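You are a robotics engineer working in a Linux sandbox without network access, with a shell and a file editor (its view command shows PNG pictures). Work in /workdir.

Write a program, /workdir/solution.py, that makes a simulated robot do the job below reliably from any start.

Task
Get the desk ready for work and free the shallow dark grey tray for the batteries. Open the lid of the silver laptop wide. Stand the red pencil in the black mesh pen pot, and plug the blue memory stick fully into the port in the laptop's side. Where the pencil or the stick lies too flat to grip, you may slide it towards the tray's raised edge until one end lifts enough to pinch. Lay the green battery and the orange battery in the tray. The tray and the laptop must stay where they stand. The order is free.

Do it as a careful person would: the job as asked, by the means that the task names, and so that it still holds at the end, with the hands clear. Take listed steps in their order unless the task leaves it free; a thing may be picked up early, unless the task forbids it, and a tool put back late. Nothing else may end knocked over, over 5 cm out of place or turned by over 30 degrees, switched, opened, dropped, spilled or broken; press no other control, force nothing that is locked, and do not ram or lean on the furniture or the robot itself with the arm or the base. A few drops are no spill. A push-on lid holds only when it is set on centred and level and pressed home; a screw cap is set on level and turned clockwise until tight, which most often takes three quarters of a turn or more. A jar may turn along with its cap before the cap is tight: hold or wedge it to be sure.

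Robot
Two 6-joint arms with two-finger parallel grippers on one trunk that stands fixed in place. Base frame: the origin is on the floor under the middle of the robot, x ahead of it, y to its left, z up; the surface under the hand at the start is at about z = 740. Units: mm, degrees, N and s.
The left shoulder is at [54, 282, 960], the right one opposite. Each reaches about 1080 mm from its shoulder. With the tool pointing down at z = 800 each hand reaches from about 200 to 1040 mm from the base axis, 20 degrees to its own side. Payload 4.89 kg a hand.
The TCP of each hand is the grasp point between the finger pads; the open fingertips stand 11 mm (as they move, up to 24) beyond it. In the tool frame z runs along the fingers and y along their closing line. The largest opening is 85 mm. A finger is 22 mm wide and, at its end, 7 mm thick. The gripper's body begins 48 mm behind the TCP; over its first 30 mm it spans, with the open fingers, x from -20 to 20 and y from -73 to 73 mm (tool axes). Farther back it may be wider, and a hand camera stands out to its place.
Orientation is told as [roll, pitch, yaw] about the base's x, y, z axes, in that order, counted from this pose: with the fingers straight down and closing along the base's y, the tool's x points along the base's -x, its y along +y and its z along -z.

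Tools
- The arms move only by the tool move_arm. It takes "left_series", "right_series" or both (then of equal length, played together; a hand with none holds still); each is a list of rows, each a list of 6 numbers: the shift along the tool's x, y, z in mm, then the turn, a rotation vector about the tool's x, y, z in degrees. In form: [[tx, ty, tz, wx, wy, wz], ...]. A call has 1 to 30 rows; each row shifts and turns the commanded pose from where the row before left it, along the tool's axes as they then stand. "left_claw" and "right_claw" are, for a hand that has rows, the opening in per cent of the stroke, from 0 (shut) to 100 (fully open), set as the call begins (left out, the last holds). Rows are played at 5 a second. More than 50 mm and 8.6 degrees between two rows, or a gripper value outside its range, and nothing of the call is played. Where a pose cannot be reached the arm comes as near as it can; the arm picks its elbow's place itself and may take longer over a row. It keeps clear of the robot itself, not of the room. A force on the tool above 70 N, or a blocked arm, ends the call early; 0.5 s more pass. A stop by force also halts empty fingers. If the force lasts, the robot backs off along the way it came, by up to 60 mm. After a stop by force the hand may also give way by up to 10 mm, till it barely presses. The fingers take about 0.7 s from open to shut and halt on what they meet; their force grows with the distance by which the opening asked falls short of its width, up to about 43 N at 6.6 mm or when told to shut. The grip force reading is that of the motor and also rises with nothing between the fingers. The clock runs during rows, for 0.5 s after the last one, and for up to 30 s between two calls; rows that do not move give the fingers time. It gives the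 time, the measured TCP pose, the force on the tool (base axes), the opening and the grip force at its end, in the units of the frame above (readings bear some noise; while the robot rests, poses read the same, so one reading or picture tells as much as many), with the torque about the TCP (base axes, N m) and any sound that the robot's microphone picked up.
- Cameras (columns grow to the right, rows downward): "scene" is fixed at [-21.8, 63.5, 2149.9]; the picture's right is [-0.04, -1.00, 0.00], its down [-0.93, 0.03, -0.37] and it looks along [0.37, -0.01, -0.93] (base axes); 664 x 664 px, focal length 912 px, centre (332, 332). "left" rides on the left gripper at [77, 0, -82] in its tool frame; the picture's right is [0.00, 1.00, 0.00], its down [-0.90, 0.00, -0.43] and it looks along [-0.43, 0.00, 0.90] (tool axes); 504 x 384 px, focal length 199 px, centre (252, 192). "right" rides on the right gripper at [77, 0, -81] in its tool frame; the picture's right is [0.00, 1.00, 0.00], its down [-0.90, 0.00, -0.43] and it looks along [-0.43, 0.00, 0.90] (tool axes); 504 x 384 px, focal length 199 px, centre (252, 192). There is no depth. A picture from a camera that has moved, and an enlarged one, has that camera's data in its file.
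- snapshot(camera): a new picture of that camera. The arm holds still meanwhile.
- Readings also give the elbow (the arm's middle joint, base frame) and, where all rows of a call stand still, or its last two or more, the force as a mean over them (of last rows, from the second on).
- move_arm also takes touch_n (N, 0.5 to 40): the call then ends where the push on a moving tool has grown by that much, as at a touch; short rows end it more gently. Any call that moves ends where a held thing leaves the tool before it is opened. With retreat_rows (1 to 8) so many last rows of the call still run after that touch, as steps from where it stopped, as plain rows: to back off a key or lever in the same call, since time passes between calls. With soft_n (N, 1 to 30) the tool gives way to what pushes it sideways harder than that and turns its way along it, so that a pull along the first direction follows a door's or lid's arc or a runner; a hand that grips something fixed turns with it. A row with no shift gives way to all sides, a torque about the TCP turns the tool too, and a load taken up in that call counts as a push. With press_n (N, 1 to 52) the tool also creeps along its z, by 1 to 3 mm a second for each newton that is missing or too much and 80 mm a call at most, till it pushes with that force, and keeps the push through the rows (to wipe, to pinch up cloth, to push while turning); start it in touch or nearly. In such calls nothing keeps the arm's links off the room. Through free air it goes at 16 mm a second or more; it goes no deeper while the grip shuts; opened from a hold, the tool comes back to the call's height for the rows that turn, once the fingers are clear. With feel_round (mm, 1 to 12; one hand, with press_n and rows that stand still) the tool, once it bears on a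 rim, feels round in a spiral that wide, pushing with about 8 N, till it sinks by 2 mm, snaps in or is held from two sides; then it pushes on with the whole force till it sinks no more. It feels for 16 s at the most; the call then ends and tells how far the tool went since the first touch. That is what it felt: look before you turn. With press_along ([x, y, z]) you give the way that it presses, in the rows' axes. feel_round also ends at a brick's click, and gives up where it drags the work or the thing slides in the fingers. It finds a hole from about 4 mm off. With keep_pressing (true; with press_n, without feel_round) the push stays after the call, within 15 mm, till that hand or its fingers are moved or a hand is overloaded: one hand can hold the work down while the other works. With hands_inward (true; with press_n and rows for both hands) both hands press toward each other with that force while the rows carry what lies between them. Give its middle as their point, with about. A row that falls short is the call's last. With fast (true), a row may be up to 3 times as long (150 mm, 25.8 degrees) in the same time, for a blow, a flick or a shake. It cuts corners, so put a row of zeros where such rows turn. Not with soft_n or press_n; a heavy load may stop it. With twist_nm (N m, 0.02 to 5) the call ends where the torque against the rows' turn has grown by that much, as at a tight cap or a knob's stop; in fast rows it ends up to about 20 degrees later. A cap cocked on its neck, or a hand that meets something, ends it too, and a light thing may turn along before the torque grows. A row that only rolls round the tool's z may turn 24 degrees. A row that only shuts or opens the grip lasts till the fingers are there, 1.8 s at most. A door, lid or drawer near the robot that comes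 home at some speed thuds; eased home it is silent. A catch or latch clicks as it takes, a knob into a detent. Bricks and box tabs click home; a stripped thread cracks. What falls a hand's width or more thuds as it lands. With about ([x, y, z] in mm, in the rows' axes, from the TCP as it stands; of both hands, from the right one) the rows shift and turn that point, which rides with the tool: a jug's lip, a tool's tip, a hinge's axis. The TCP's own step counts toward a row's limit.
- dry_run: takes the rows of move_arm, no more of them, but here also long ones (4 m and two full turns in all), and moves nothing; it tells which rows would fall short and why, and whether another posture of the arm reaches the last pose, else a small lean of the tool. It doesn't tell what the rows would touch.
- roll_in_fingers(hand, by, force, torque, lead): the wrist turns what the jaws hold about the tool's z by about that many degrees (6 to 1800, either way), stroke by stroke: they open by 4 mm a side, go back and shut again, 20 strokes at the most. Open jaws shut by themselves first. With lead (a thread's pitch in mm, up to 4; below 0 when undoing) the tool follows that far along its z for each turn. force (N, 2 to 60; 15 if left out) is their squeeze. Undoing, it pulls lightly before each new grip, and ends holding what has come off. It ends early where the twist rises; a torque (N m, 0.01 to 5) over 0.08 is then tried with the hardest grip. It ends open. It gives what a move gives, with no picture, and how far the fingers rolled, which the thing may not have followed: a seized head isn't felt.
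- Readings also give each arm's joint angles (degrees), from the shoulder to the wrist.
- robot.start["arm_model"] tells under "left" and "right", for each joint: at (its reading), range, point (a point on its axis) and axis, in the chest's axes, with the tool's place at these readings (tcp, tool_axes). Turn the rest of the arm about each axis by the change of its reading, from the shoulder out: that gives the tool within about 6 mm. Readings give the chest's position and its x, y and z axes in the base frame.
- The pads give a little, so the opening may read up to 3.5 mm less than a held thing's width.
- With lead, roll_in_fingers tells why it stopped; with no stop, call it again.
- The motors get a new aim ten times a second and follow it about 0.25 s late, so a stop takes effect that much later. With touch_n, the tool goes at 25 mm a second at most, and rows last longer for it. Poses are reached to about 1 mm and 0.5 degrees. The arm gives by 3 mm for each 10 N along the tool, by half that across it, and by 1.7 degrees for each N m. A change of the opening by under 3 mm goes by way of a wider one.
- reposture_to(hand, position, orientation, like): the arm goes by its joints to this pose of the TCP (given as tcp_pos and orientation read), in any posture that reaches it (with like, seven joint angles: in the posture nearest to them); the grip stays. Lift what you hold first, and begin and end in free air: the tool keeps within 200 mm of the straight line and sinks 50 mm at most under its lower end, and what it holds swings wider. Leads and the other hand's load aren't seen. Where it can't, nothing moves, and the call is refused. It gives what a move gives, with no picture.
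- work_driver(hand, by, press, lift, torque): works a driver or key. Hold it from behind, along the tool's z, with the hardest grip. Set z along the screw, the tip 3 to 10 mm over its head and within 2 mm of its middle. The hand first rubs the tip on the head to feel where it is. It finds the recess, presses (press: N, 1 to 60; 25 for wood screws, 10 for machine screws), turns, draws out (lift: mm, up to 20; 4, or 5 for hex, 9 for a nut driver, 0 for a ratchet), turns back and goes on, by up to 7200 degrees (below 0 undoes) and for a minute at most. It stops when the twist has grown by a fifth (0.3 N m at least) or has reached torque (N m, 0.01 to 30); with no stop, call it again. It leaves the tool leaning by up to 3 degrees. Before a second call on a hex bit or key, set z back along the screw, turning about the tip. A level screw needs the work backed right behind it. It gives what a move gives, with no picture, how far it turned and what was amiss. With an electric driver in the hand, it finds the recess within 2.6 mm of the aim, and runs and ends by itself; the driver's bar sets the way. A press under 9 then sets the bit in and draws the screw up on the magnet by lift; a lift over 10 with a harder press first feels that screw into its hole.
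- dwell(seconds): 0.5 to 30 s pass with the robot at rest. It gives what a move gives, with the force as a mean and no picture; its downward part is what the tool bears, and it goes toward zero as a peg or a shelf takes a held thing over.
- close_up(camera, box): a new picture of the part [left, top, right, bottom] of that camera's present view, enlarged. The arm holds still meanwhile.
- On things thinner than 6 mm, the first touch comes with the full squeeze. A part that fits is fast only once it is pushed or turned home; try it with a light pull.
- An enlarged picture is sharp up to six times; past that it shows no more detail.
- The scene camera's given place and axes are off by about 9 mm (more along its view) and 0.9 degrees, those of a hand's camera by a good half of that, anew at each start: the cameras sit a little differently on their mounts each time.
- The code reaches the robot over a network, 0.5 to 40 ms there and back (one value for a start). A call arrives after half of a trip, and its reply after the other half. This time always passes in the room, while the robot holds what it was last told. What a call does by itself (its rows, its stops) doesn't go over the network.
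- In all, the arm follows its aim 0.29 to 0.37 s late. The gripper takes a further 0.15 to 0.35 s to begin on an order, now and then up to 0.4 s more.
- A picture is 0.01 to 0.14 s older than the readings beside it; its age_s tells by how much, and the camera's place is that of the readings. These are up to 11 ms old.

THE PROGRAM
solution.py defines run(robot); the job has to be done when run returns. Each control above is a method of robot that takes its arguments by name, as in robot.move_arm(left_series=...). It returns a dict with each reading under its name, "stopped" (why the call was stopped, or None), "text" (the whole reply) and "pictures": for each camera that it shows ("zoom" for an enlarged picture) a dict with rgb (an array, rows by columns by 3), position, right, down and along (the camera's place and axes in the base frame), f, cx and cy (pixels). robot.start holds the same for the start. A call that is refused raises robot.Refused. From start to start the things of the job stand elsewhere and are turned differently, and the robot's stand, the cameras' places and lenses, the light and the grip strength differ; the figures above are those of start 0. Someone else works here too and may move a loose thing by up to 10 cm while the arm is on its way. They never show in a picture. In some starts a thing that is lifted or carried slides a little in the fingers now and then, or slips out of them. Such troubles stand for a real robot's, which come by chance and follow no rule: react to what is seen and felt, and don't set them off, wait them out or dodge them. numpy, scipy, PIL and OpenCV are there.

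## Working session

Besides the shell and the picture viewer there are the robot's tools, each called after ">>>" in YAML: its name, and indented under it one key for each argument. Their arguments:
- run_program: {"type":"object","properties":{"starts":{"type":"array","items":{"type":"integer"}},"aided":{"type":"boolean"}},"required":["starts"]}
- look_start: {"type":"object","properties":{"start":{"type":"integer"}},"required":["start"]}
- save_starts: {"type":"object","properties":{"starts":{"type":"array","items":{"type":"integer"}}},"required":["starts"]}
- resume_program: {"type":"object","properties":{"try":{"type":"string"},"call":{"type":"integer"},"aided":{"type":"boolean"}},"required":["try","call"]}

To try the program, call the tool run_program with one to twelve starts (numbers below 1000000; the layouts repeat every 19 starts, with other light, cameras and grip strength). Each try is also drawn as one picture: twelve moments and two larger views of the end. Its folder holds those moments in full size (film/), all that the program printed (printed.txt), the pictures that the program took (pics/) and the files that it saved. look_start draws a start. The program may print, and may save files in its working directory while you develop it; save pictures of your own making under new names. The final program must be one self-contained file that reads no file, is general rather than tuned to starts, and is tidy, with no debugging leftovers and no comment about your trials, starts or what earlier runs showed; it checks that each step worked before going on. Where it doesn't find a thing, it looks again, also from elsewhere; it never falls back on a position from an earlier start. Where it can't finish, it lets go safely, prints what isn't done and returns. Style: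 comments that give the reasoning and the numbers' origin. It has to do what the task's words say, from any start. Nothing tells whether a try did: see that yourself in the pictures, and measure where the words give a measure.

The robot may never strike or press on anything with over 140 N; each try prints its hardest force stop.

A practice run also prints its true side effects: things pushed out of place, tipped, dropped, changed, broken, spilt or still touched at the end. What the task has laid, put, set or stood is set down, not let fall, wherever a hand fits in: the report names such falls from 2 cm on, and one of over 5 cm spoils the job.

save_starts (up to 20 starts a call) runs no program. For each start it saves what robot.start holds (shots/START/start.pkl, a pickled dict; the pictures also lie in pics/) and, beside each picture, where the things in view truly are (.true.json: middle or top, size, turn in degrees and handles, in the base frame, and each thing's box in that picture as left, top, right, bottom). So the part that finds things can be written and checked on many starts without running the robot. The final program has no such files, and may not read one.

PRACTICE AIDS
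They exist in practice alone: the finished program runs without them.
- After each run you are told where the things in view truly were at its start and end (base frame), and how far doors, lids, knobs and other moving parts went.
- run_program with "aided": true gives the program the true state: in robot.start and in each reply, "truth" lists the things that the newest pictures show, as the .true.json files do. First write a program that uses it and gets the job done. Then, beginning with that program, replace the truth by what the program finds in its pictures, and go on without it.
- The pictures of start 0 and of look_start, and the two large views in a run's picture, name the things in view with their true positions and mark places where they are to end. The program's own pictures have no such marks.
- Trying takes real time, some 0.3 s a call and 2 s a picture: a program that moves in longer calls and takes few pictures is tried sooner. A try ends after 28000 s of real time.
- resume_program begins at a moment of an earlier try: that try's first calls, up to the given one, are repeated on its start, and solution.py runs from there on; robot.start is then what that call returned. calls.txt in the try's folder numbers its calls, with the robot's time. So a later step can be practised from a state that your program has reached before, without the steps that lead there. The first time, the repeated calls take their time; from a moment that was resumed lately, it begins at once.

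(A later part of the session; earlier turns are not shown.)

```bash
cd /workdir/dev && cat p5_scene.py
```

```text
# ------------------------------------------------------------ keeping clear

def compose(a, b):
    """The pose b, which is given in the frame a, in the frame that a is given in."""
    return Pose(a.p + a.R @ b.p, a.R @ b.R)


def inverse(pose):
    return Pose(-pose.R.T @ pose.p, pose.R.T)


def backed(pose, distance):
    """The tool's pose drawn back along the fingers."""
    return shifted(pose, -distance * pose.R[:, 2])


def hand_balls(opening, closing=0.0):
    """Balls (x, y, z, radius) in the tool frame that cover the hand.

    The pads are exact, to fit between things, and take in the way that each is
    to close by, lest it catch a thin wall as well. The rest has 4 mm to spare.
    """
    tip, gap = tip_reach(opening), opening / 2
    layers = np.linspace(gap - closing, gap + 7, 4 + int(np.ceil(closing / 2.5)))
    pad = lattice(np.linspace(-11, 11, 5), layers, tip - np.array([0, 6, 13]), [0])
    linkage = np.array([[11, gap + 7, tip - 18, 2], [13, gap + 32, tip - 46, 4],
                        [20, 68, -62, 4], [20, 68, -88, 4], [20, 10, -48, 4]])
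    edge = np.vstack([np.linspace(a, b, 5) for a, b in zip(linkage, linkage[1:])])
    half = np.vstack([pad, edge, edge * [0, 1, 1, 1], edge * [-1, 1, 1, 1]])
    body = [[0, 0, z, 45] for z in (-112, -145, -180)]
    camera = [[83, 0, -95, 33], [50, 0, -112, 28]]
    return np.vstack([half, half * [1, -1, 1, 1], body, camera])


def bar_balls(kind, pose):
    """Balls along a bar's axis; the stick's reach as far as its plug."""
    radius = kind.width / 2
    ends = np.array([-1, 1]) * (kind.length / 2 - radius) + [0, PLUG * (kind is STICK)]
    axis = pose.p + np.linspace(*ends, int(kind.length / 6))[:, None] * pose.R[:, 0]
    return np.column_stack([axis, np.full(len(axis), radius)])


def box(frame, middle, size):
    """A function that gives the distance of points from a box in that frame."""
    def distance(points):
        out = np.abs((points - frame.p) @ frame.R - middle) - np.array(size) / 2
        return np.linalg.norm(np.maximum(out, 0), axis=-1) + np.minimum(out.max(-1), 0)
    return distance


class Scene:
    """Where things were last seen, and how near the hand would come to them."""

    def __init__(self):
        self.tray = self.foot = self.pot = self.laptop = None
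        self.origin = None         # where the tray was first seen; the desk is told from there
        self.lids = [0.0]          # the angles that the lid may stand at; one, once it is seen
        self.bars = {}             # Kind: Pose, for those that lie somewhere
        self.clutter = None        # a KDTree of what lies near the port
        self.pencil_stands = False

    def ground(self, point):
        """The level that a thing at this place lies on."""
        for frame, size, top in ((self.tray, TRAY, TRAY_FLOOR), (self.laptop, LAPTOP, LAPTOP[2])):
            if (np.abs((point - frame.p) @ frame.R)[:2] < size[:2] / 2).all():
                return DESK + top
        return DESK

    def on_laptop(self, point):
        return self.ground(point) > DESK + TRAY_FLOOR

    def on_desk(self, point, margin):
        """The bare desk reaches from 120 mm before the origin to 200 mm behind it."""
        return margin - 120 < ((point - self.origin.p) @ self.foot.R)[0] < 200 - margin

    def tray_in_place(self):
        """Pictures agree on its place to 2 mm; a finger on its floor shifts it by a few more."""
        return self.origin is None or np.linalg.norm(self.tray.p - self.origin.p) < 8

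    def lies_in_tray(self, kind):
        """Whether both ends are inside the walls, give or take the 2 mm that pictures err by."""
        if kind not in self.bars:
            return False
        bar = compose(inverse(self.tray), self.bars[kind])
        reach = np.abs(bar.p[:2]) + kind.length / 2 * np.abs(bar.R[:2, 0])
        return bool((reach < TRAY[:2] / 2 - TRAY_WALL + 2).all())

    def pot_distance(self, points):
        """A pencil that stands in the pot makes it 70 mm higher and 35 mm wider all round."""
        out = points - self.pot.p
        across = np.hypot(out[..., 0], out[..., 1]) - POT_RADIUS - 35 * self.pencil_stands
        above = out[..., 2] - POT_HEIGHT - 70 * self.pencil_stands
        return (np.hypot(np.maximum(across, 0), np.maximum(above, 0))
                + np.minimum(np.maximum(across, above), 0))

    def monitor_distance(self, points):
        """The screen, 940 mm wide, hangs 105 mm above the desk. Its middle is 88 mm
        behind the foot's edge and its ends curve forward by 58 mm."""
        x, y, z = np.moveaxis((points - self.foot.p) @ self.foot.R, -1, 0)
        return np.max([88 - 58 * (y / 470) ** 2 - x, 105 - z, np.abs(y) - 480], 0)

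    def clutter_distance(self, points):
        """It is taken as 10 mm high, with 4 mm to spare: a mere brush unplugs the lead."""
        return np.hypot(self.clutter.query(points[..., :2])[0],
                        np.maximum(points[..., 2] - DESK - 10, 0)) - 4.0

    def solids(self, without=()):
        """Distance functions of all that is in the way; what a thing lies on is left out."""
        solids = [box(self.origin, [0, -700, 35], [900, 440, 70])]   # mouse and other gear
        for axis in (0, 1):
            whole = np.array([*TRAY[:2], TRAY_RIM])
            wall = np.where(np.arange(3) == axis, TRAY_WALL, whole)
            solids += [box(self.tray, (side * (whole - wall) + UP * whole) / 2, wall)
                       for side in (-1, 1)]
        solids += [box(pose, [0, 0, 0], [kind.length, kind.width, kind.height])
                   for kind, pose in self.bars.items() if kind not in without]
        if self.foot is not None:
            solids += [self.monitor_distance, box(self.foot, [110, 0, 3], [220, FOOT_WIDTH, 6])]
        if self.pot is not None:
            solids.append(self.pot_distance)
        if self.clutter is not None:
            solids.append(self.clutter_distance)
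        if self.laptop is not None:
            for angle in self.lids:
                hinge = compose(self.laptop, Pose(HINGE, turn([0, 1, 0], angle)))
                solids.append(box(hinge, [-LID_LENGTH / 2, 0, 2], [LID_LENGTH, LAPTOP[1], 10]))
            if "laptop" not in without:
                solids.append(box(self.laptop, UP * LAPTOP[2] / 2, LAPTOP))
        return solids

    def clearance(self, arm, poses, balls, without=()):
        """The least gap between the arm at these poses and anything else."""
        points, radii = [], np.concatenate([balls[:, 3], np.full(6, 60.0)])
        for pose in poses:
            joints = arm.posture(pose).joints
            forearm = np.linspace(joints[2], joints[3], 4)
            points.append(np.vstack([pose.p + balls[:, :3] @ pose.R.T, joints[:2], forearm]))
        points = np.array(points)
        bulky = radii > 20
        gaps = [(solid(points) - radii).min() for solid in self.solids(without)]
        return min(*gaps, (points[:, bulky, 2] - radii[bulky] - DESK).min())


def rating(scene, arm, poses, balls, enough, without=()):
    """The clearance along the poses, less a toll where the arm nears its limits."""
    margin = min(arm.posture(pose).margin for pose in poses)
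    if margin < 0:
        return -50.0 + margin
    return min(scene.clearance(arm, poses, balls, without), enough) - 6 * max(0.6 - margin, 0)


def route(scene, arm, goal, balls, without=()):
    """Poses that lead up, across and down to the goal, as low as is safe.

    Low is better because a thing may slip. Where the straight way across is
    barred, it bends to the desk's front, clear of the lid and the monitor, or
    outward, where the arm is less folded.
    """
    start = arm.aim
    enough = min(20.0, scene.clearance(arm, [start, goal], balls, without))
    needed = min(rating(scene, arm, [start, goal], balls, enough, without), enough - 2) - 1
    # A bar held off its middle may tip in the fingers, and then hangs that much lower.
    hang = abs(arm.held.p @ arm.held.R[:, 0]) if arm.holds else 0.0
    tried = []
    for level in DESK + np.array([60 + hang, 100 + hang, 160, 240, 340, 440]):
        up, down = (at_height(pose, max(level, pose.p[2])) for pose in (start, goal))
        across = arm.swing(up, down)
        middle = across[len(across) // 2]
        bends = [shifted(middle, [scene.origin.p[0] + x - middle.p[0], 0, 0])
                 for x in (-40, 60, 140)]
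        for way in [across] + [arm.swing(up, bend) + arm.swing(bend, down) for bend in bends]:
            poses = arm.swing(start, up) + way + arm.swing(down, goal)
            tried.append((rating(scene, arm, poses, balls, enough, without), poses))
            if tried[-1][0] >= needed:
                return poses
    best, poses = max(tried, key=lambda one: one[0])
    if best < min(needed, 0):
        raise Trouble(f"no free way for the {arm.side} arm")
    return poses


# ---------------------------------------------------- grips and set-downs

HOVER = 130.0     # from here the camera has a whole thing in view above the fingertips
ENTRY = 125.0     # drawn out this far, the pencil's end is 20 mm above the pot
RELEASE, RETREAT = 30.0, 50.0     # the opening that frees the standing pencil, and the way back

# pose: the tool's, with the pads just off the ground; width: the thing's between the pads.
Grip = namedtuple("Grip", "pose width opening")


def grip_at(kind, bar, off, spin, tilt, spare):
    """A grip that far off the bar's middle, with the camera turned from its
    metal end by spin, and the hand tilted about the line on which it closes."""
    width, free = (kind.length, bar.R[:, 1]) if spin % 180 else (kind.width, bar.R[:, 0])
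    level = pointing(-UP, bar.R @ heading(spin))
    R = turn(level[:, 1], tilt) @ level
    # Tilted pads meet the thing near their lower corner, which is kept 1 mm up.
    slope = R[2, 0]
    tips = (bar.p + off * free + 12 * slope * level[:, 0]
            + UP * (1.0 - kind.height / 2 + 11 * abs(slope)))
    return Grip(Pose(tips - tip_reach(width) * R[:, 2], R), width, width + 2 * spare)


def grip_choices(kind):
    """Ways to grip, as (off, spin, tilt, spare), each with how much it is disliked."""
    tilts = (0, -15, 15, -30, 30)
    if kind is STICK:
        # Behind the middle, so the plug can go in; with the camera behind, to see the port.
        # Any other grip serves only to lay the stick where there is more room.
        return [((off, spin, tilt, spare), abs(tilt) / 10 + (6 - spare) / 2
                 + 6 * ((off, spin, tilt) != (-6, 180, 0)))
                for off in (-6, 8) for spin in (180, 0) for tilt in tilts for spare in (6, 4)]
    if kind is PENCIL:
        # Near one end and not pointing at it, for the hand to stay above the pot.
        # Any other grip serves only to lay the pencil where there is more room.
        def awkward(off, spin, tilt):
            return abs(off) < 40 or off * tilt * (-1 if spin else 1) > 0
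        return [((off, spin, tilt, spare), abs(abs(off) - 54) / 15 + abs(tilt) / 8
                 + (7 - spare) / 2 + 5 * awkward(off, spin, tilt))
                for off in (0, -22, 22, -44, 44, -54, 54, -64, 64, -72, 72)
                for spin in (0, 180) for tilt in tilts for spare in (7, 4)]
    by_sides = [((off, spin, tilt, spare), abs(off) / 4 + abs(tilt) / 12 + (8 - spare) / 2)
                for off in (0, -9, 9, -18, 18) for spin in (0, 180)
                for tilt in tilts for spare in (8, 5)]
    # A pad is wider than a battery: beside a wall it fits only off the middle.
    by_ends = [((off, spin, tilt, 7), 3.5 + abs(off) / 3 + abs(tilt) / 8)
               for off in (0, -7, 7) for spin in (90, 270) for tilt in tilts]
    return by_sides + by_ends


def best_of(options, room, enough, worth):
    """Of (option, dislike) pairs, the one that best weighs room against dislike.

    Each mm that the room falls short of enough costs so much. Options with no
    room at all are out; None if that leaves none.
    """
    best, cost = None, np.inf
    for option, dislike in sorted(options, key=lambda one: one[1]):
        if dislike >= cost:
            break
        gap = room(option)
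        if gap >= 0 and dislike + worth * (enough - gap) < cost:
            best, cost = option, dislike + worth * (enough - gap)
    return best


def turning(arm, pose):
    """A slight dislike, so that of equal poses the one nearest to the hand's is taken."""
    return (3 - np.trace(arm.aim.R.T @ pose.R)) / 8


def choose_grip(scene, arm, kind):
    """The most comfortable grip that leaves room round the hand on the way down."""
    bar, enough = scene.bars[kind], 8.0
    without = [kind, "laptop"] if scene.on_laptop(bar.p) else [kind]
    grips = [(grip_at(kind, bar, *way), dislike) for way, dislike in grip_choices(kind)]

    def room(grip):
        poses = [backed(grip.pose, distance) for distance in (0, 12, 30, 60, 95, HOVER)]
        balls = hand_balls(grip.opening, closing=(grip.opening - grip.width) / 2 - 2)
        return rating(scene, arm, poses, balls, enough, without)

    grip = best_of([(grip, dislike + turning(arm, grip.pose)) for grip, dislike in grips],
                   room, enough, worth=2)
    if grip is None:
        raise NoRoom(f"no room to grip the {kind.name}")
    return grip


def choose_bed(scene, arm, kind, held, opening, beds, enough):
    """Of the beds, given as (bar's pose, dislike), the tool's pose for the best one."""
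    balls = np.vstack([hand_balls(opening), bar_balls(kind, held)])
    poses = [(compose(bed, inverse(held)), dislike) for bed, dislike in beds]

    def room(pose):
        return rating(scene, arm, [backed(pose, by) for by in (0, 15, 40, 80)], balls, enough)

    pose = best_of([(pose, dislike + turning(arm, pose)) for pose, dislike in poses],
                   room, enough, worth=2)
    if pose is None:
        raise Trouble(f"no room to lay the {kind.name} down")
    return pose


def tray_beds(scene, kind):
    """Places in the tray; those off its middle are liked, to leave room for one more."""
    level = TRAY_FLOOR + kind.height / 2
    return [(compose(scene.tray, Pose(np.array([x, y, level]), turn(UP, yaw))),
             (56 - abs(x) - abs(y)) / 12)
            for x, y, yaw in lattice(*around((0, 0), (16, 40), 8), [0, 90, 180, 270])]


def desk_beds(scene, kind, near):
    """Places on the bare desk; the nearer the better."""
    beds = []
    for x, y, yaw in lattice(*around(near, 120, 30), np.arange(0, 360, 45)):
        point = np.array([x, y, DESK + kind.height / 2])
        if scene.on_desk(point, kind.length / 2 + 20) and scene.ground(point) == DESK:
            beds.append((Pose(point, turn(UP, yaw)), np.linalg.norm(point - near) / 30))
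    return beds


def choose_slide(scene):
    """The shift that brings the hemmed-in stick to where it has most room, past nothing."""
    balls, solids = bar_balls(STICK, scene.bars[STICK]), scene.solids([STICK])

    def room(shift):
        way = balls[:, :3] + np.linspace(0, 1, 8)[:, None, None] * shift
        gaps = np.min([solid(way) for solid in solids], (0, 2)) - STICK.width / 2
        free = gaps.min() > min(gaps[0], 0) - 1 and scene.on_desk(way[-1, 0], 40)
        return gaps[-1] if free else -np.inf

    shift = max((length * heading(angle) for length in (15, 25, 35)
                 for angle in range(0, 360, 15)), key=room)
    if room(shift) < 5:
        raise Trouble("the stick can be neither gripped nor slid free")
    return shift


def touches(scene, arm, points, shift=0.0, without=()):
    """Poses that lay the shut fingertips on one of the points and stay clear over the shift,
    each with its dislike, the best first. The hand stands upright or leans by 30 degrees."""
    found, balls, enough = [], hand_balls(0), 5.0
    for azimuth, (lean, spin) in product(range(0, 360, 45), [(0, 0), (30, 0), (30, 90), (30, 270)]):
        R = turn(heading(azimuth + 90), lean) @ pointing(-UP, heading(azimuth + spin))
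        lowest = R @ [*(-np.sign(R[2, :2].round(1)) * [11, 7]), tip_reach(0)]
        for rank, point in enumerate(points):
            pose = Pose(point - lowest, R)
            gap = rating(scene, arm, [shifted(pose, by) for by in (60 * UP, 0.0, shift)],
                         balls, enough, without)
            if gap >= 0:
                dislike = lean / 15 + (spin > 0) + rank / 2 + turning(arm, pose)
                found.append((pose, dislike + enough - gap))
    if not found:
        raise Trouble(f"no room for the {arm.side} fingertips")
    return sorted(found, key=lambda one: one[1])


def choose_pair(drags, shift, holds):
    """Of the touches of two hands, a pair that keeps them at least 15 mm apart."""
    balls = np.vstack([hand_balls(0), [0, 0, -WRIST_TO_TCP, 60]])
    balls, enough = balls[(balls[:, 3] > 20) | (np.arange(len(balls)) % 4 == 0)], 30.0

    def room(pair):
        drag, hold = (pose.p + balls[:, :3] @ pose.R.T for pose in pair)
        apart = np.min([cdist(drag + by, hold) for by in (60 * UP, 0.0, shift)], 0)
        return min((apart - balls[:, 3:] - balls[:, 3]).min() - 15, enough)

    pair = best_of([((drag, hold), a + b) for (drag, a), (hold, b) in product(drags, holds)],
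                   room, enough, worth=0.3)
    if pair is None:
        raise Trouble("no room for both hands at the tray")
    return pair


def tray_spots(scene, *rows):
    """Points on the tray's floor, so far along it from its middle."""
    return [scene.tray.p + scene.tray.R @ [x, y, TRAY_FLOOR] for y in rows for x in (0, -18, 18)]


def choose_stand(scene, arm, held):
    """The tool's pose with the pencil on the pot's floor, and the way out along the pencil.

    The longer end goes down. Leaning the pencil away from the hand keeps the
    wrist high; floor and rim are then passed equally far from the middle.
    """
    enough, spare = 8.0, 4.0       # the pot's place is known to 4 mm
    top_end = -np.copysign(1, held.p @ held.R[:, 0])        # +1: the metal end is uppermost
    options = []
    for azimuth, lean in lattice(np.arange(-180, 180, 10), [15, 20, 25]):
        away, slope = heading(azimuth), np.radians(lean)
        out = np.cos(slope) * UP + np.sin(slope) * away
        foot = scene.pot.p + POT_FLOOR * UP - away * np.tan(slope) * (POT_HEIGHT - POT_FLOOR) / 2
        pencil = Pose(foot + out * PENCIL.length / 2, pointing(np.cos(slope) * -away
                      + np.sin(slope) * UP, top_end * out))
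        pose = compose(pencil, inverse(held))
        options.append(((pose, out), abs(lean - 20) / 3 + abs(azimuth - 20) / 90))

    def room(option):
        pose, out = option
        poses = [shifted(pose, out * distance) for distance in (0, 40, 80, ENTRY)]
        poses.append(backed(pose, RETREAT))
        return rating(scene, arm, poses, hand_balls(RELEASE), enough + spare) - spare

    option = best_of(options, room, enough, worth=1)
    if option is None:
        raise Trouble("held like this, the pencil does not reach the pot's floor")
    return option
```

```bash
cd /workdir/dev && cat p3_bars.py p4_outlines.py; cat hook.py hook_drop.py
```

```text
# ----------------------------------------------------------- finding things

def search(score, guesses, spread, rounds=10):
    """The best of the guesses, improved by trying ever closer about the best few."""
    random = np.random.default_rng(0)
    for shrink in 0.7 ** np.arange(rounds):
        best = guesses[np.argsort(-score(guesses))[:30]]
        tries = np.repeat(best, 15, axis=0)
        guesses = np.vstack([best, tries + shrink * spread * random.normal(size=tries.shape)])
    found = guesses[np.argsort(-score(guesses))[:10]]
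    found = found[(np.abs(found - found[0]) <= spread).all(1)].mean(0)
    return found, float(score(found[None])[0])


def lattice(*ticks):
    """All combinations of the given values, one to a row."""
    return np.stack(np.meshgrid(*ticks, indexing="ij"), -1).reshape(-1, len(ticks))


def placed(points, guesses):
    """Flat points (rows of x, y) as they lie for each guess of x, y and yaw."""
    yaw = np.radians(guesses[:, 2:3])
    x, y = points[..., 0], points[..., 1]
    return np.stack([guesses[:, :1] + x * np.cos(yaw) - y * np.sin(yaw),
                     guesses[:, 1:2] + x * np.sin(yaw) + y * np.cos(yaw)], -1)


def ramp(values, low, high):
    return np.clip((values - low) / (high - low), 0, 1)


def surroundings(values, step):
    """The median over about 60 mm, more than any of the small things covers."""
    coarse = cv2.resize(values, None, fx=step / 4, fy=step / 4, interpolation=cv2.INTER_AREA)
    return cv2.resize(median_filter(coarse, 15, mode="nearest"), values.shape[::-1])


# The four small things are bars, painted over one stretch and bare metal over
# the next. Stretches count from the bar's middle towards the metal end. All
# sizes in this file were measured in the hand cameras' pictures.
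Kind = namedtuple("Kind", "name colour length width height paint metal")
GREEN = Kind("green battery", "green", 50.0, 14.0, 14.0, (-25.0, 17.5), (18.0, 24.0))
ORANGE = Kind("orange battery", "orange", 50.0, 14.0, 14.0, (-25.0, 17.5), (18.0, 24.0))
PENCIL = Kind("pencil", "red", 172.0, 7.5, 7.5, (-73.0, 62.0), (63.0, 76.0))
STICK = Kind("memory stick", "blue", 42.0, 17.0, 7.0, (-21.0, 11.0), (12.0, 20.0))
BARS = (GREEN, ORANGE, PENCIL, STICK)
PLUG = 6.5        # how far the stick's plug stands out of its metal end


def paint_map(logs, colour, step):
    """How surely each place has this colour, from 0 to 1.

    Ratios of the channels don't change with shade or exposure. As logarithms
    of red and blue over green, wood is (0.4, -0.5), the green paint
    (-0.6, -0.55), the blue (-0.55, 0.3), the red (0.9, -0.2) and the orange
    (0.6, -0.9). Orange is so near to wood that it is judged by how much
    warmer it is than the wood round it.
    """
    red, blue = logs[..., 0] - logs[..., 1], logs[..., 2] - logs[..., 1]
    if colour == "green":
        return ramp(np.minimum(-red, -blue), 0.05, 0.35)
    if colour == "blue":
        return ramp(np.minimum(blue - red, 3 * blue + 0.3), 0.25, 0.65)
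    if colour == "red":
        return ramp(np.minimum(red + blue, red - 0.2), 0.1, 0.45)
    warm = warmth(logs)
    usual = np.median(warm[warm > 0.4]) if (warm > 0.4).mean() > 0.2 else 0.7
    wood = surroundings(np.where(warm > 0.4, warm, usual), step)
    return ramp(warm - wood, 0.08, 0.3) * ramp(red, 0.05, 0.2) * ramp(-blue, 0.4, 0.55)


def fit_bar(view, kind, frame, reach, any_way=False):
    """The bar that lies in the frame's x-y plane within reach of its origin.

    It points roughly along the frame's x, unless any way is allowed; that
    needs both ends in view, or the bar may be taken the wrong way round.
    Gives the bar's pose and a score: 1 where the paint fills the template and
    ends at its edge, about 0 where there is no such bar. Lettering and glare
    hide paint, so bright spots inside count for part.
    """
    step = 0.5 if np.max(reach) < 40 else 1.0
    half = np.broadcast_to(reach, 2) + kind.length / 2 + 15
    flat = level_grid((0, 0), half, step, 0.0) @ frame.R.T + frame.p
    logs = np.log(blur(view.sample(view.rgb, flat), 0.6) + 8)
    shown = view.shows(flat, beside_fingers=True).astype(np.float32)
    paint = paint_map(logs, kind.colour, step) * shown
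    shine = ramp(logs[..., 2] - surroundings(logs[..., 2], step), 0.1, 0.5) * shown
    brush = cv2.getStructuringElement(cv2.MORPH_ELLIPSE, (int(10 / step) | 1,) * 2)
    filled = cv2.morphologyEx(paint, cv2.MORPH_CLOSE, brush)
    maps = np.dstack([blur(one, 1.0 / step) for one in
                      (filled, np.maximum(filled, 0.8 * shine), shine * (1 - paint), shown)])

    (tail, head), side = kind.paint, kind.width / 2
    stations, lanes = np.linspace(tail + 1, head - 1, 16), np.linspace(1 - side, side - 1, 5)
    inside = lattice(stations, lanes)
    beside = lattice(stations, [-side - 2, side + 2])
    ends = lattice([tail - 5, tail - 2, head + 2, head + 5], lanes[1:-1])
    caps = lattice([tail + 1, tail + 4, head - 1, head - 4], lanes[1:-1])
    metal = lattice(np.linspace(*kind.metal, 3), lanes[1:-1])

    def read(points, guesses, layer):
        cells = np.rint(np.clip(placed(points, guesses) + half, 0, 2 * half - step) / step)
        return maps[cells[..., 1].astype(int), cells[..., 0].astype(int), layer]

    def score(guesses):
        seen = np.maximum(read(inside, guesses, 3).mean(1), 0.7)
        painted = read(inside, guesses, 0).reshape(-1, len(stations), len(lanes)).max(2).mean(1)
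        body = read(inside, guesses, 1).mean(1) - read(beside, guesses, 0).mean(1)
        length = read(caps, guesses, 0).mean(1) - read(ends, guesses, 0).mean(1)
        shape = 0.6 * body / seen + 0.2 * length + 0.2 * read(metal, guesses, 2).mean(1)
        return shape * ramp(painted / seen, 0.1, 0.7)

    # Only patches of paint about as wide as the bar are worth trying.
    stride = int(3 / step)
    blobs = (blur(filled, side / step) - blur(filled, 3 * side / step))[::stride, ::stride]
    rows, columns = np.unravel_index(np.argsort(-blobs, None)[:400], blobs.shape)
    yaws = np.arange(0, 360, 6) if any_way else np.arange(-24, 25, 6)
    guesses = lattice(np.arange(len(rows)), yaws)
    spots = 3.0 * np.column_stack([columns, rows])[guesses[:, 0]] - half
    guesses = np.column_stack([spots, guesses[:, 1]])
    guesses[:, :2] = placed(np.array([[-(tail + head) / 2, 0.0]]), guesses)[:, 0]
    (x, y, yaw), quality = search(score, guesses, np.array([2.0, 2.0, 3.0]))
    bar = Pose(frame.p + frame.R @ [x, y, 0.0], frame.R @ turn(UP, yaw))
    if kind.width == kind.height:
        # On a round bar the paint's ends show as arcs, on average pi/4 radii above the axis.
        along, _, above = (view.p - bar.p) @ bar.R
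        bar = shifted(bar, bar.R[:, 0] * np.pi / 4 * side * along / above)
    return bar, quality


# The large things are known by their outlines. Sizes are along the thing's own
# x (for all of them roughly away from the robot), y and z.
TRAY = np.array([76.0, 136.0, 8.3])
TRAY_FLOOR, TRAY_RIM, TRAY_WALL = 4.0, 9.0, 3.0      # two levels and a thickness, as felt
POT_RADIUS, POT_HEIGHT, POT_FLOOR = 40.0, 98.0, 5.0
LAPTOP = np.array([248.0, 356.0, 11.5])
HINGE, LID_LENGTH, LID_THICKNESS = np.array([121.3, 0.0, 13.0]), 244.0, 5.0
FOOT_WIDTH = 265.0


def edge_points(corners, count=12):
    """Points along a chain of corners that runs anticlockwise, and the outward normals."""
    corners = np.array(corners, float)
    share = np.linspace(0.08, 0.92, count)[:, None]
    points = np.vstack([a + share * (b - a) for a, b in zip(corners, corners[1:])])
    along = np.repeat([unit(b - a) for a, b in zip(corners, corners[1:])], count, axis=0)
    return points, along[:, ::-1] * [1, -1]


def rectangle(size):
    return np.array([[1, 1], [-1, 1], [-1, -1], [1, -1], [1, 1]]) * np.array(size[:2]) / 2


def lifted(flat, z):
    return np.concatenate([flat, np.broadcast_to(z, flat.shape[:-1])[..., None]], -1)


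class Edges:
    """A view prepared for testing outlines against it."""

    def __init__(self, view):
        self.view = view
        logs = np.log(blur(view.rgb, 0.8) + 8)
        self.layers = np.dstack([warmth(logs), logs[..., 1]])

    def at(self, points):
        """Warmth and brightness at the points; not a number where they are out of view."""
        column, row = np.moveaxis(np.rint(self.view.pixels(points)).astype(int), -1, 0)
        shown = self.view.shows(points)
        values = self.layers[row * shown, column * shown]
        return np.where(shown[..., None], values, np.nan)

    def step(self, locate, outline, gap, on_wood=True, grey=True):
        """How much of an outline has grey within and wood, or just something else, without."""
        points, normals = outline
        total = 0.0
        for distance in (gap / 3, 2 * gap / 3, gap):
            inner, outer = (self.at(locate(points + side * distance * normals)) for side in (-1, 1))
            change = np.clip((outer - inner)[..., 0] / 0.4, -1, 1)
            if not on_wood:
                change = np.maximum(change, ramp(np.abs(inner - outer)[..., 1], 0.05, 0.4))
            if grey:
                change *= ramp(inner[..., 0], 0.65, 0.4)
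            total += np.nan_to_num(change, nan=0.1).mean(-1) / 3
        return total


def fit_flat(edges, outline, z, guesses, gap):
    """The place and yaw of a level outline; first with a wide tolerance, then closely."""
    for tolerance in (gap, 3.0):
        def score(tries):
            return edges.step(lambda flat: lifted(placed(flat, tries), z), outline, tolerance)
        found, quality = search(score, guesses, tolerance * np.array([0.5, 0.5, 0.3]))
        guesses = found[None]
    return Pose(np.array([*found[:2], DESK]), turn(UP, found[2])), quality


def fit_tray(view, centre, reach):
    """From above, its outline is that of the rounded rim."""
    guesses = lattice(*around(centre, reach, 12), np.arange(-90, 90, 15))
    return fit_flat(Edges(view), edge_points(rectangle(TRAY), 6), DESK + TRAY[2], guesses, 12.0)


def fit_foot(view, centre, reach):
    """The middle of the front edge of the monitor's foot; the screen hides the rest."""
    front = np.array([[40, 0.5], [0, 0.5], [0, -0.5], [40, -0.5]]) * [1, FOOT_WIDTH]
    guesses = lattice(*around(centre, reach, 15), np.arange(-15, 16, 5))
    return fit_flat(Edges(view), edge_points(front, 8), DESK + 3, guesses, 15.0)


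def fit_pot(view, centre, reach):
    """The pot shows as its dark floor and, well above that, its thin dark rim."""
    edges = Edges(view)
    ring = np.array([heading(angle)[:2] for angle in range(0, 360, 15)])

    def score(tries):
        floor = edges.step(lambda flat: lifted(flat + tries[:, None], DESK + POT_FLOOR),
                           (POT_RADIUS * ring, ring), 8.0, on_wood=False)
        light = [edges.at(lifted(radius * ring + tries[:, None], DESK + POT_HEIGHT - 2))[..., 1]
                 for radius in POT_RADIUS + np.array([-7, -2.5, -0.5, 4])]
        line = np.minimum(light[0], light[3]) - np.minimum(light[1], light[2])
        return (floor + np.nan_to_num(ramp(line, 0.0, 0.4), nan=0.1).mean(-1)) / 2

    found, quality = search(score, lattice(*around(centre, reach, 4)), np.array([2.0, 2.0]))
    return Pose(np.array([*found, DESK]), np.eye(3)), quality


def on_lid(flat, tries, lift):
    """Points of the lid, given as they lie when it is shut, for tries of x, y, yaw and angle."""
    angle, out = np.radians(tries[:, 3:4]), HINGE[0] - flat[:, 0]
    x = HINGE[0] - out * np.cos(angle) + lift * np.sin(angle)
    z = DESK + HINGE[2] + out * np.sin(angle) + lift * np.cos(angle)
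    return lifted(placed(np.stack(np.broadcast_arrays(x, flat[:, 1]), -1), tries), z)


def fit_laptop(view, guesses, lid_faces_up):
    """The laptop's pose and its lid's angle, by the outlines of lid and base.

    A low lid shows its back and covers most of the base; an open one shows the
    screen and leaves three sides of the base free.
    """
    edges = Edges(view)
    outline = edge_points(rectangle(LAPTOP)[:4])
    for gap in (24.0, 9.0, 3.0):
        def score(tries):
            lid = edges.step(lambda flat: on_lid(flat, tries, LID_THICKNESS),
                             edge_points(rectangle(LAPTOP)) if lid_faces_up else outline,
                             gap, on_wood=False, grey=lid_faces_up)
            base = edges.step(lambda flat: lifted(placed(flat, tries), DESK + LAPTOP[2] / 2),
                              outline, gap)
            both = 0.8 * lid + 0.2 * base if lid_faces_up else 0.5 * lid + 0.5 * base
            return both * (tries[:, 3] > 12)     # lower still, it would just trace the base
        found, quality = search(score, guesses, gap * np.array([0.5, 0.5, 0.2, 0.2]))
        guesses = found[None]
    return Pose(np.array([*found[:2], DESK]), turn(UP, found[2])), found[3], quality


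# The port is in the laptop's left side; in the laptop's own axes.
PORT, SLOT = np.array([41.7, 176.5, 6.2]), np.array([8.6, 3.0])


def fit_port(view, expected):
    """The port's middle: a slot darker than the wall on all four sides of it.

    The expected pose has its x into the port. The slot is sought on its own
    level, where the slanted view makes it 3 mm deep.
    """
    expected = Pose(expected.p, expected.R @ turn(UP, 90))
    light = np.log(blur(view.rgb.mean(-1), 1.5) + 4)
    across = np.linspace(-1, 1, 7)
    half_x, half_y = SLOT / 2
    parts = [lattice(across * (half_x - 0.7), [-0.7, 0, 0.7])]
    for side in (-1, 1):
        parts += [lattice(side * (half_x + np.array([0.5, 1.0, 1.5])), [-0.5, 0, 0.5]),
                  lattice(across * (half_x - 1), side * (half_y + np.array([0.7, 1.4])))]

    def score(tries):
        slot, *walls = (view.sample(light, lifted(part + tries[:, None], 0.0) @ expected.R.T
                                    + expected.p).mean(-1) for part in parts)
        return (np.min(walls, 0) + np.mean(walls, 0)) / 2 - slot

    found, quality = search(score, lattice(*around((0, 0), 8, 0.5)), np.array([0.3, 0.3]))
    return expected.p + expected.R @ [*found, 0.0], quality


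def clutter(view, laptop, stick):
    """Flat points round the stick, left of the laptop, that are not bare wood."""
    grid = level_grid(stick.p, 50, 1.0, DESK + 3)
    warm = warmth(np.log(blur(view.sample(view.rgb, grid), 1.0) + 8))
    beside = ((grid - laptop.p) @ laptop.R)[..., 1] > LAPTOP[1] / 2 + 2
    # The stick itself, with its plug and 2 mm for the slant of the view.
    own = (np.abs((grid - stick.p) @ stick.R - [PLUG / 2, 0, 0])[..., :2]
           < [(STICK.length + PLUG) / 2 + 3, STICK.width / 2 + 2]).all(-1)
    return grid[beside & ~own & (warm < np.median(warm[beside]) - 0.3)][:, :2]


def pencil_in_pot(views, pot):
    """How much red shows along the best line that leans out of the pot.

    Two views must agree on it; in one alone, a pencil that lies behind the pot might pass.
    """
    reds = [paint_map(np.log(blur(view.rgb, 0.6) + 8), "red", 1.0) for view in views]
    painted = np.linspace(0.35, 0.85, 12)[:, None]

    def score(tries):
        inner = POT_RADIUS - 4
        foot, rim = (part / np.maximum(np.linalg.norm(part, axis=1, keepdims=True) / inner, 1)
                     for part in (tries[:, :2], tries[:, 2:]))
        foot, rim = lifted(foot, POT_FLOOR), lifted(rim, POT_HEIGHT)
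        axis = (rim - foot) / np.linalg.norm(rim - foot, axis=1, keepdims=True)
        points = pot.p + foot[:, None] + PENCIL.length * painted * axis[:, None]
        return np.sort([(view.sample(red, points) * view.shows(points)).mean(-1)
                        for view, red in zip(views, reds)], 0)[-2]

    ticks = np.linspace(-36, 36, 13)
    return search(score, lattice(ticks, ticks, ticks, ticks), np.full(4, 3.0), rounds=6)[1]


# ---- development hooks (not part of the final program)
import pickle as _pk, traceback as _tb, time as _time
_LOG=[];_VIEWS={}
def _wrap(name):
    f=globals()[name]
    def g(view,*a,**k):
        r=f(view,*a,**k)
        vs=[v[0] if isinstance(v,tuple) else v for v in view] if isinstance(view,list) else [view]
        for v in vs:
            if not hasattr(v,'_id'):
                v._id=len(_VIEWS);_VIEWS[v._id]=dict(png=cv2.imencode('.png',v.rgb.astype('u1'))[1].tobytes(),f=v.focal,c=v.centre,given=tuple(v.given),p=v.p,R=v.R)
        plain=lambda x:tuple(plain(y) for y in x) if isinstance(x,tuple) else x
        who=[fr.name for fr in _tb.extract_stack()[:-1] if fr.filename==_tb.extract_stack()[-1].filename][-3:]
        _LOG.append(dict(cam=(vs[0].p,vs[0].R),f=name,views=[v._id for v in vs],args=plain(tuple(a)),kw=k,res=plain(r),who=who,t=_T[0]))
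        return r
    globals()[name]=g
for _n in ('fit_bar','fit_tray','fit_pot','fit_foot','fit_laptop','fit_port','pencil_in_pot','mount_error','clutter'):_wrap(_n)
_T=[0.];_MOVES=[]
_read=Arm.read
def _rd(self,reply):
    _read(self,reply);_T[0]=reply['time']
    extra=[l for l in reply['text'].split('\n') if l.startswith('heard')]
    who=[fr.name for fr in _tb.extract_stack()[:-2] if fr.filename==_tb.extract_stack()[-1].filename][-4:]
    _MOVES.append(dict(t=reply['time'],side=self.side,p=self.pose.p,R=self.pose.R,w=self.opening,F=self.force,stop=self.stopped,heard=extra,who=who))
    if extra or (self.stopped and 'as much as was asked' not in self.stopped):print('  ',reply['time'],self.side,who[-2:],'' if 'as much as was asked' in (self.stopped or '') else self.stopped,extra)
    if 'out of reach' in reply['text']:print('   SHORT',who[-3:],[l for l in reply['text'].split('\n') if 'reach' in l])
Arm.read=_rd
_run=run
def run(robot):
    try:_run(robot)
    finally:
        print('time',_T[0]);_pk.dump(dict(log=_LOG,views=_VIEWS,moves=_MOVES),open('log.pkl','wb'))


# ---- development hooks (not part of the final program)
import pickle as _pk, traceback as _tb, time as _time
_LOG=[];_VIEWS={}
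def _wrap(name):
    f=globals()[name]
    def g(view,*a,**k):
        r=f(view,*a,**k)
        vs=[v[0] if isinstance(v,tuple) else v for v in view] if isinstance(view,list) else [view]
        for v in vs:
            if not hasattr(v,'_id'):
                v._id=len(_VIEWS);_VIEWS[v._id]=dict(png=cv2.imencode('.png',v.rgb.astype('u1'))[1].tobytes(),f=v.focal,c=v.centre,given=tuple(v.given),p=v.p,R=v.R)
        plain=lambda x:tuple(plain(y) for y in x) if isinstance(x,tuple) else x
        who=[fr.name for fr in _tb.extract_stack()[:-1] if fr.filename==_tb.extract_stack()[-1].filename][-3:]
        _LOG.append(dict(cam=(vs[0].p,vs[0].R),f=name,views=[v._id for v in vs],args=plain(tuple(a)),kw=k,res=plain(r),who=who,t=_T[0]))
        return r
    globals()[name]=g
for _n in ('fit_bar','fit_tray','fit_pot','fit_foot','fit_laptop','fit_port','pencil_in_pot','mount_error','clutter'):_wrap(_n)
_T=[0.];_MOVES=[]
_read=Arm.read
def _rd(self,reply):
    _read(self,reply);_T[0]=reply['time']
    extra=[l for l in reply['text'].split('\n') if l.startswith('heard')]
    who=[fr.name for fr in _tb.extract_stack()[:-2] if fr.filename==_tb.extract_stack()[-1].filename][-4:]
    _MOVES.append(dict(t=reply['time'],side=self.side,p=self.pose.p,R=self.pose.R,w=self.opening,F=self.force,stop=self.stopped,heard=extra,who=who))
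    if extra or (self.stopped and 'as much as was asked' not in self.stopped):print('  ',reply['time'],self.side,who[-2:],'' if 'as much as was asked' in (self.stopped or '') else self.stopped,extra)
    if 'out of reach' in reply['text']:print('   SHORT',who[-3:],[l for l in reply['text'].split('\n') if 'reach' in l])
Arm.read=_rd
_run=run
def run(robot):
    try:_run(robot)
    finally:
        print('time',_T[0]);_pk.dump(dict(log=_LOG,views=_VIEWS,moves=_MOVES),open('log.pkl','wb'))


# ---- fault injection
_travel=Work.travel;_DROPPED=set();_RNG=[None]
def _tr(self,arm,goal,opening=None,without=()):
    if _RNG[0] is None:_RNG[0]=np.random.default_rng(int(abs(arm.pose.p.sum())*10)+SEED)
    if arm.holds and arm.holds not in _DROPPED and np.linalg.norm(goal.p-arm.aim.p)>60:
        _DROPPED.add(arm.holds)
        balls=np.vstack([hand_balls(arm.opening),bar_balls(arm.holds,arm.held)])
        rows=[p for _,p in arm.rows(route(self.scene,arm,goal,balls,without),CARRY)]
        k=int(len(rows)*_RNG[0].uniform(.2,.9))
        arm.go(*rows[:k+1],step=CARRY+1,rest=0)
        arm.move(rows[k+1:k+3],opening=arm.opening+8,step=CARRY+1,rest=2)
        print('  INJECTED drop of',arm.holds.name,'at',rows[k].p.round())
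        arm.grip(0);raise Trouble('injected')
    return _travel(self,arm,goal,opening,without)
Work.travel=_tr;SEED=1
```

```bash
cd /workdir && cat runs/032_start105/printed.txt | cut -c1-260 | head -40; echo ------; cat runs/032_start115/printed.txt | cut -c1-300 | head -50; cat dev/mv.py; cat dev/t35.py
```

```text
   168.5 left ['settle', 'go'] stopped in row 3 (left hand): the held thing left the tool; the commanded pose is now the measured one []
Trying to plug in the memory stick: the left arm was stopped: stopped in row 3 (left hand): the held thing left the tool; the commanded pose is now the measured one.
   271.2 left ['plug_in', 'push_home']  ['heard: snap']
All done.
time 452.3
------
Trying to plug in the memory stick: the memory stick is no longer where it was seen.
   254.2 left ['plug_in', 'push_home']  ['heard: snap']
   346.8 right ['pick', 'go'] stopped in row 4 (right hand): the held thing left the tool; the commanded pose is now the measured one []
Trying to lay the orange battery in the tray: the right arm was stopped: stopped in row 4 (right hand): the held thing left the tool; the commanded pose is now the measured one.
   SHORT ['attempt', 'stand_pencil', 'go'] ["right hand out of reach, approached as far as the arm can: row 1 (row 1: the arm would meet the robot's body; short by 6.0 mm and 0.0 degrees)"]
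Trying to stand the pencil in the pot: the right arm could not reach a pose.
   SHORT ['look_from', 'travel', 'go'] ["right hand out of reach, approached as far as the arm can: row 2 (row 2: the arm would meet the robot's body; short by 20.0 mm and 7.0 degrees)"]
Trying to stand the pencil in the pot: the right arm could not reach a pose.
   SHORT ['look_from', 'travel', 'go'] ["right hand out of reach, approached as far as the arm can: row 2 (row 2: the arm would meet the robot's body; short by 18.0 mm and 7.0 degrees)"]
Trying to stand the pencil in the pot: the right arm could not reach a pose.
   SHORT ['look_from', 'travel', 'go'] ["right hand out of reach, approached as far as the arm can: row 2 (row 2: the arm would meet the robot's body; short by 20.0 mm and 7.0 degrees)"]
Trying to stand the pencil in the pot: the right arm could not reach a pose.
   SHORT ['look_from', 'travel', 'go'] ["right hand out of reach, approached as far as the arm can: row 2 (row 2: the arm would meet the robot's body; short by 20.0 mm and 7.0 degrees)"]
Trying to stand the pencil in the pot: the right arm could not reach a pose.
   SHORT ['look_from', 'travel', 'go'] ["right hand out of reach, approached as far as the arm can: row 2 (row 2: the arm would meet the robot's body; short by 20.0 mm and 7.0 degrees)"]
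Trying to stand the pencil in the pot: the right arm could not reach a pose.
Not done: stand the pencil in the pot.
time 474.5
from rl import *
L,view=loadrun(sys.argv[1]);t0,t1=float(sys.argv[2]),float(sys.argv[3])
for m in L['moves']:
    if t0<=m['t']<=t1:
        e=Rotation.from_matrix(m['R']@np.diag([-1.,1,-1])).as_euler('xyz',True)
        print(m['t'],m['side'][0],m['p'].round(1),e.round(0),'w',m['w'],'F',m['F'].round(1),'.'.join(m['who'][-3:]),'STOP' if m['stop'] else '',*m['heard'])
from rl import *
import os
for d in sorted(glob.glob('/workdir/runs/0[123]*')):
    n=os.path.basename(d)
    if not os.path.exists(d+'/log.pkl') or n[:3] in('023','024','025','026','027','028','029','030') or n<'015':continue
    L,view=loadrun(n)
    if 'log' not in L:continue
    for side in('left','right'):
        M=[m for m in L['moves'] if m['side']==side]
        for a,b in zip(M,M[1:]):
            if 5<a['w']<19 and b['w']<3 and not any(w in b['who'] for w in('push_lid','slide_free')):
                kind={7:'pencil',14:'battery',17:'stick'}[min((7,14,17),key=lambda w:abs(w-a['w']))]
                nxt=[e for e in L['log'] if e['f']=='fit_bar' and e['t']>b['t'] and kind in e['args'][0][0] and e['who'][-2]=='pick'][:1]
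                tip=b['p']+21*b['R'][:,2]
                v=(b['p']-a['p']);v[2]=0
                print(n,kind,b['t'],b['who'][-3:],'at',tip.round(),'stop',(b['stop'] or '')[:60][-30:],'->',[((e['res'][0][0]-tip)*[1,1,0]@b['R']).round()[:2] for e in nxt],'motion',(v@b['R']).round()[:2])
```

```bash
cd /workdir/dev && python t35.py 2>&1 | cut -c1-220; echo; python mv.py 032_start105 150 180 | cut -c1-200; echo; python mv.py 032_start115 405 445 | cut -c1-200
```

```text
015_start3 stick 172.5 ['push_home', 'settle', 'go'] at [502. 520. 746.] stop the held thing left the tool;  -> [array([-8., 16.])] motion [ 1. -1.]
016_start3 battery 228.1 ['lay', 'travel', 'go'] at [425. -86. 778.] stop  the held thing left the tool; -> [array([59., -3.])] motion [-65.  -2.]
016_start3 pencil 394.6 ['stand_pencil', 'travel', 'go'] at [ 609. -316.  995.] stop  -> [] motion [-2. -6.]
016_start9 stick 168.9 ['push_home', 'travel', 'go'] at [497. 433. 753.] stop  -> [array([  3., -16.])] motion [74. 11.]
016_start9 battery 323.4 ['lay', 'travel', 'go'] at [ 395. -265.  779.] stop  the held thing left the tool; -> [array([ 41., -53.])] motion [-60.  91.]
017_start13 pencil 402.3 ['lower_pencil', 'travel', 'go'] at [339. -47. 873.] stop  the held thing left the tool; -> [array([-86.,   7.])] motion [ 0. -0.]
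017_start13 pencil 687.8 ['attempt', 'stand_pencil', 'lower_pencil'] at [ 614. -184.  891.] stop  -> [] motion [12. -2.]
017_start17 stick 148.0 ['push_home', 'travel', 'go'] at [504. 478. 767.] stop the force on the tool passed i -> [array([-14.,   5.])] motion [72. 13.]
021_start18 stick 206.8 ['attempt', 'plug_in', 'push_home'] at [555. 460. 752.] stop  the force on the tool changed -> [array([ 13., -18.])] motion [-7.  1.]
022_start23 pencil 372.5 ['stand_pencil', 'pick', 'go'] at [ 288. -124.  770.] stop  -> [array([-55.,  -1.])] motion [0. 0.]
031_start101 pencil 361.3 ['attempt', 'stand_pencil', 'lower_pencil'] at [ 483. -285.  911.] stop : the held thing left the tool -> [] motion [26. -1.]
031_start105 stick 174.7 ['plug_in', 'push_home', 'feel'] at [503. 469. 750.] stop the force on the tool changed  -> [array([-7., 12.])] motion [ 0. -0.]
032_start105 stick 168.5 ['push_home', 'settle', 'go'] at [503. 480. 753.] stop the held thing left the tool;  -> [array([11., -8.])] motion [ 0. -0.]
032_start109 battery 270.6 ['lay_in_tray', 'pick', 'go'] at [ 477. -372.  771.] stop  -> [array([-1.,  1.])] motion [-6. -1.]
032_start109 battery 303.7 ['lay', 'travel', 'go'] at [ 533. -232.  781.] stop : the held thing left the tool -> [array([-32., -25.])] motion [105. 105.]
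032_start111 battery 223.0 ['lay', 'travel', 'go'] at [ 457. -365.  781.] stop  the held thing left the tool; -> [array([ 17., -61.])] motion [  3. 110.]
032_start111 battery 254.6 ['lay', 'travel', 'go'] at [ 409. -280.  779.] stop : the held thing left the tool -> [array([ 35., -49.])] motion [-97. 129.]
032_start116 pencil 331.1 ['attempt', 'stand_pencil', 'lower_pencil'] at [ 555. -367.  897.] stop : the held thing left the tool -> [] motion [-12.  -0.]

151.0 l [ 442.1 -127.   776.4] [ 0.  0. 90.] w 29.0 F [-0.1 -0.8  0.8] pick.feel.go 
153.5 l [ 440.8 -126.7  767.4] [ 0.  0. 90.] w 29.0 F [ 0.  -0.7  0.3] plug_in.pick.feel STOP
154.7 l [ 439.7 -126.9  769.4] [ 0.  0. 90.] w 29.0 F [ 0.4 -0.2  0.5] pick.settle.go 
156.7 l [ 439.7 -126.9  769.4] [ 0.  0. 90.] w 17.1 F [-0.3  0.1  0.2] plug_in.pick.grip 
158.1 l [ 439.6 -127.1  793.8] [ 0.  0. 90.] w 17.1 F [-0.4 -1.  -0.1] plug_in.pick.go 
164.9 l [498.  407.9 806.1] [ -0.   0. -66.] w 16.8 F [-0.4  0.   0.3] push_home.travel.go 
167.1 l [503.2 479.7 774.3] [ -0.   0. -86.] w 16.8 F [-0.4  0.2 -0.7] push_home.travel.go 
168.5 l [503.1 479.7 774.4] [ -0.   0. -86.] w 0.0 F [ 0.8 -0.5 -0.2] push_home.settle.go STOP
169.6 l [503.1 478.5 815.6] [ -0.   0. -86.] w 0.0 F [ 0.7 -0.3  0.2] attempt.recover.go 
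176.0 l [ 399.9  464.5 1228.7] [-40.   0.   0.] w 85.3 F [ 0.7  0.2 -0.5] park.travel.go 
179.9 r [ 457.6 -167.4 1219.7] [-0. -0. -0.] w 84.7 F [-0.1  0.4 -1.1] look_from.travel.go 

407.5 r [ 411.  -120.  1219.6] [-0.  0.  0.] w 85.3 F [-0.2  0.   0.3] look_from.travel.go 
413.0 r [ 411.  -120.  1219.6] [-0.  0.  0.] w 85.3 F [ 0.2 -0.2 -0.3] look_from.travel.go 
422.9 r [432.   44.8 895.9] [ -0.   0. -84.] w 21.8 F [ 0.1 -0.5  0.5] pick.travel.go 
426.9 r [435.   44.2 796.4] [ -0.   0. -84.] w 21.8 F [ 0.3 -0.1  0.2] stand_pencil.pick.go 
428.2 r [434.3  45.3 773.7] [ -0.   0. -84.] w 21.8 F [-0.1  0.6 -0.1] pick.feel.go 
430.7 r [433.   44.7 764.1] [ -0.   0. -84.] w 21.8 F [0.3 0.5 0.7] stand_pencil.pick.feel STOP
432.0 r [431.8  43.4 765.1] [ -0.   0. -84.] w 21.8 F [ 0.4  0.  -0.2] pick.settle.go 
433.3 r [433.1  44.5 764.9] [  0.   0. -85.] w 21.8 F [0.1 0.2 0. ] pick.settle.go 
435.3 r [433.1  44.6 765. ] [  1.  -0. -85.] w 7.5 F [-0.5 -0.1  0.4] stand_pencil.pick.grip 
436.8 r [433.5  44.  789.1] [  1.  -0. -85.] w 7.5 F [-1.1 -0.1  0.3] stand_pencil.pick.go 
443.8 r [ 516.9 -229.9  986.5] [   1.   61. -149.] w 7.5 F [0.3 0.6 0.3] lower_pencil.travel.go 
```

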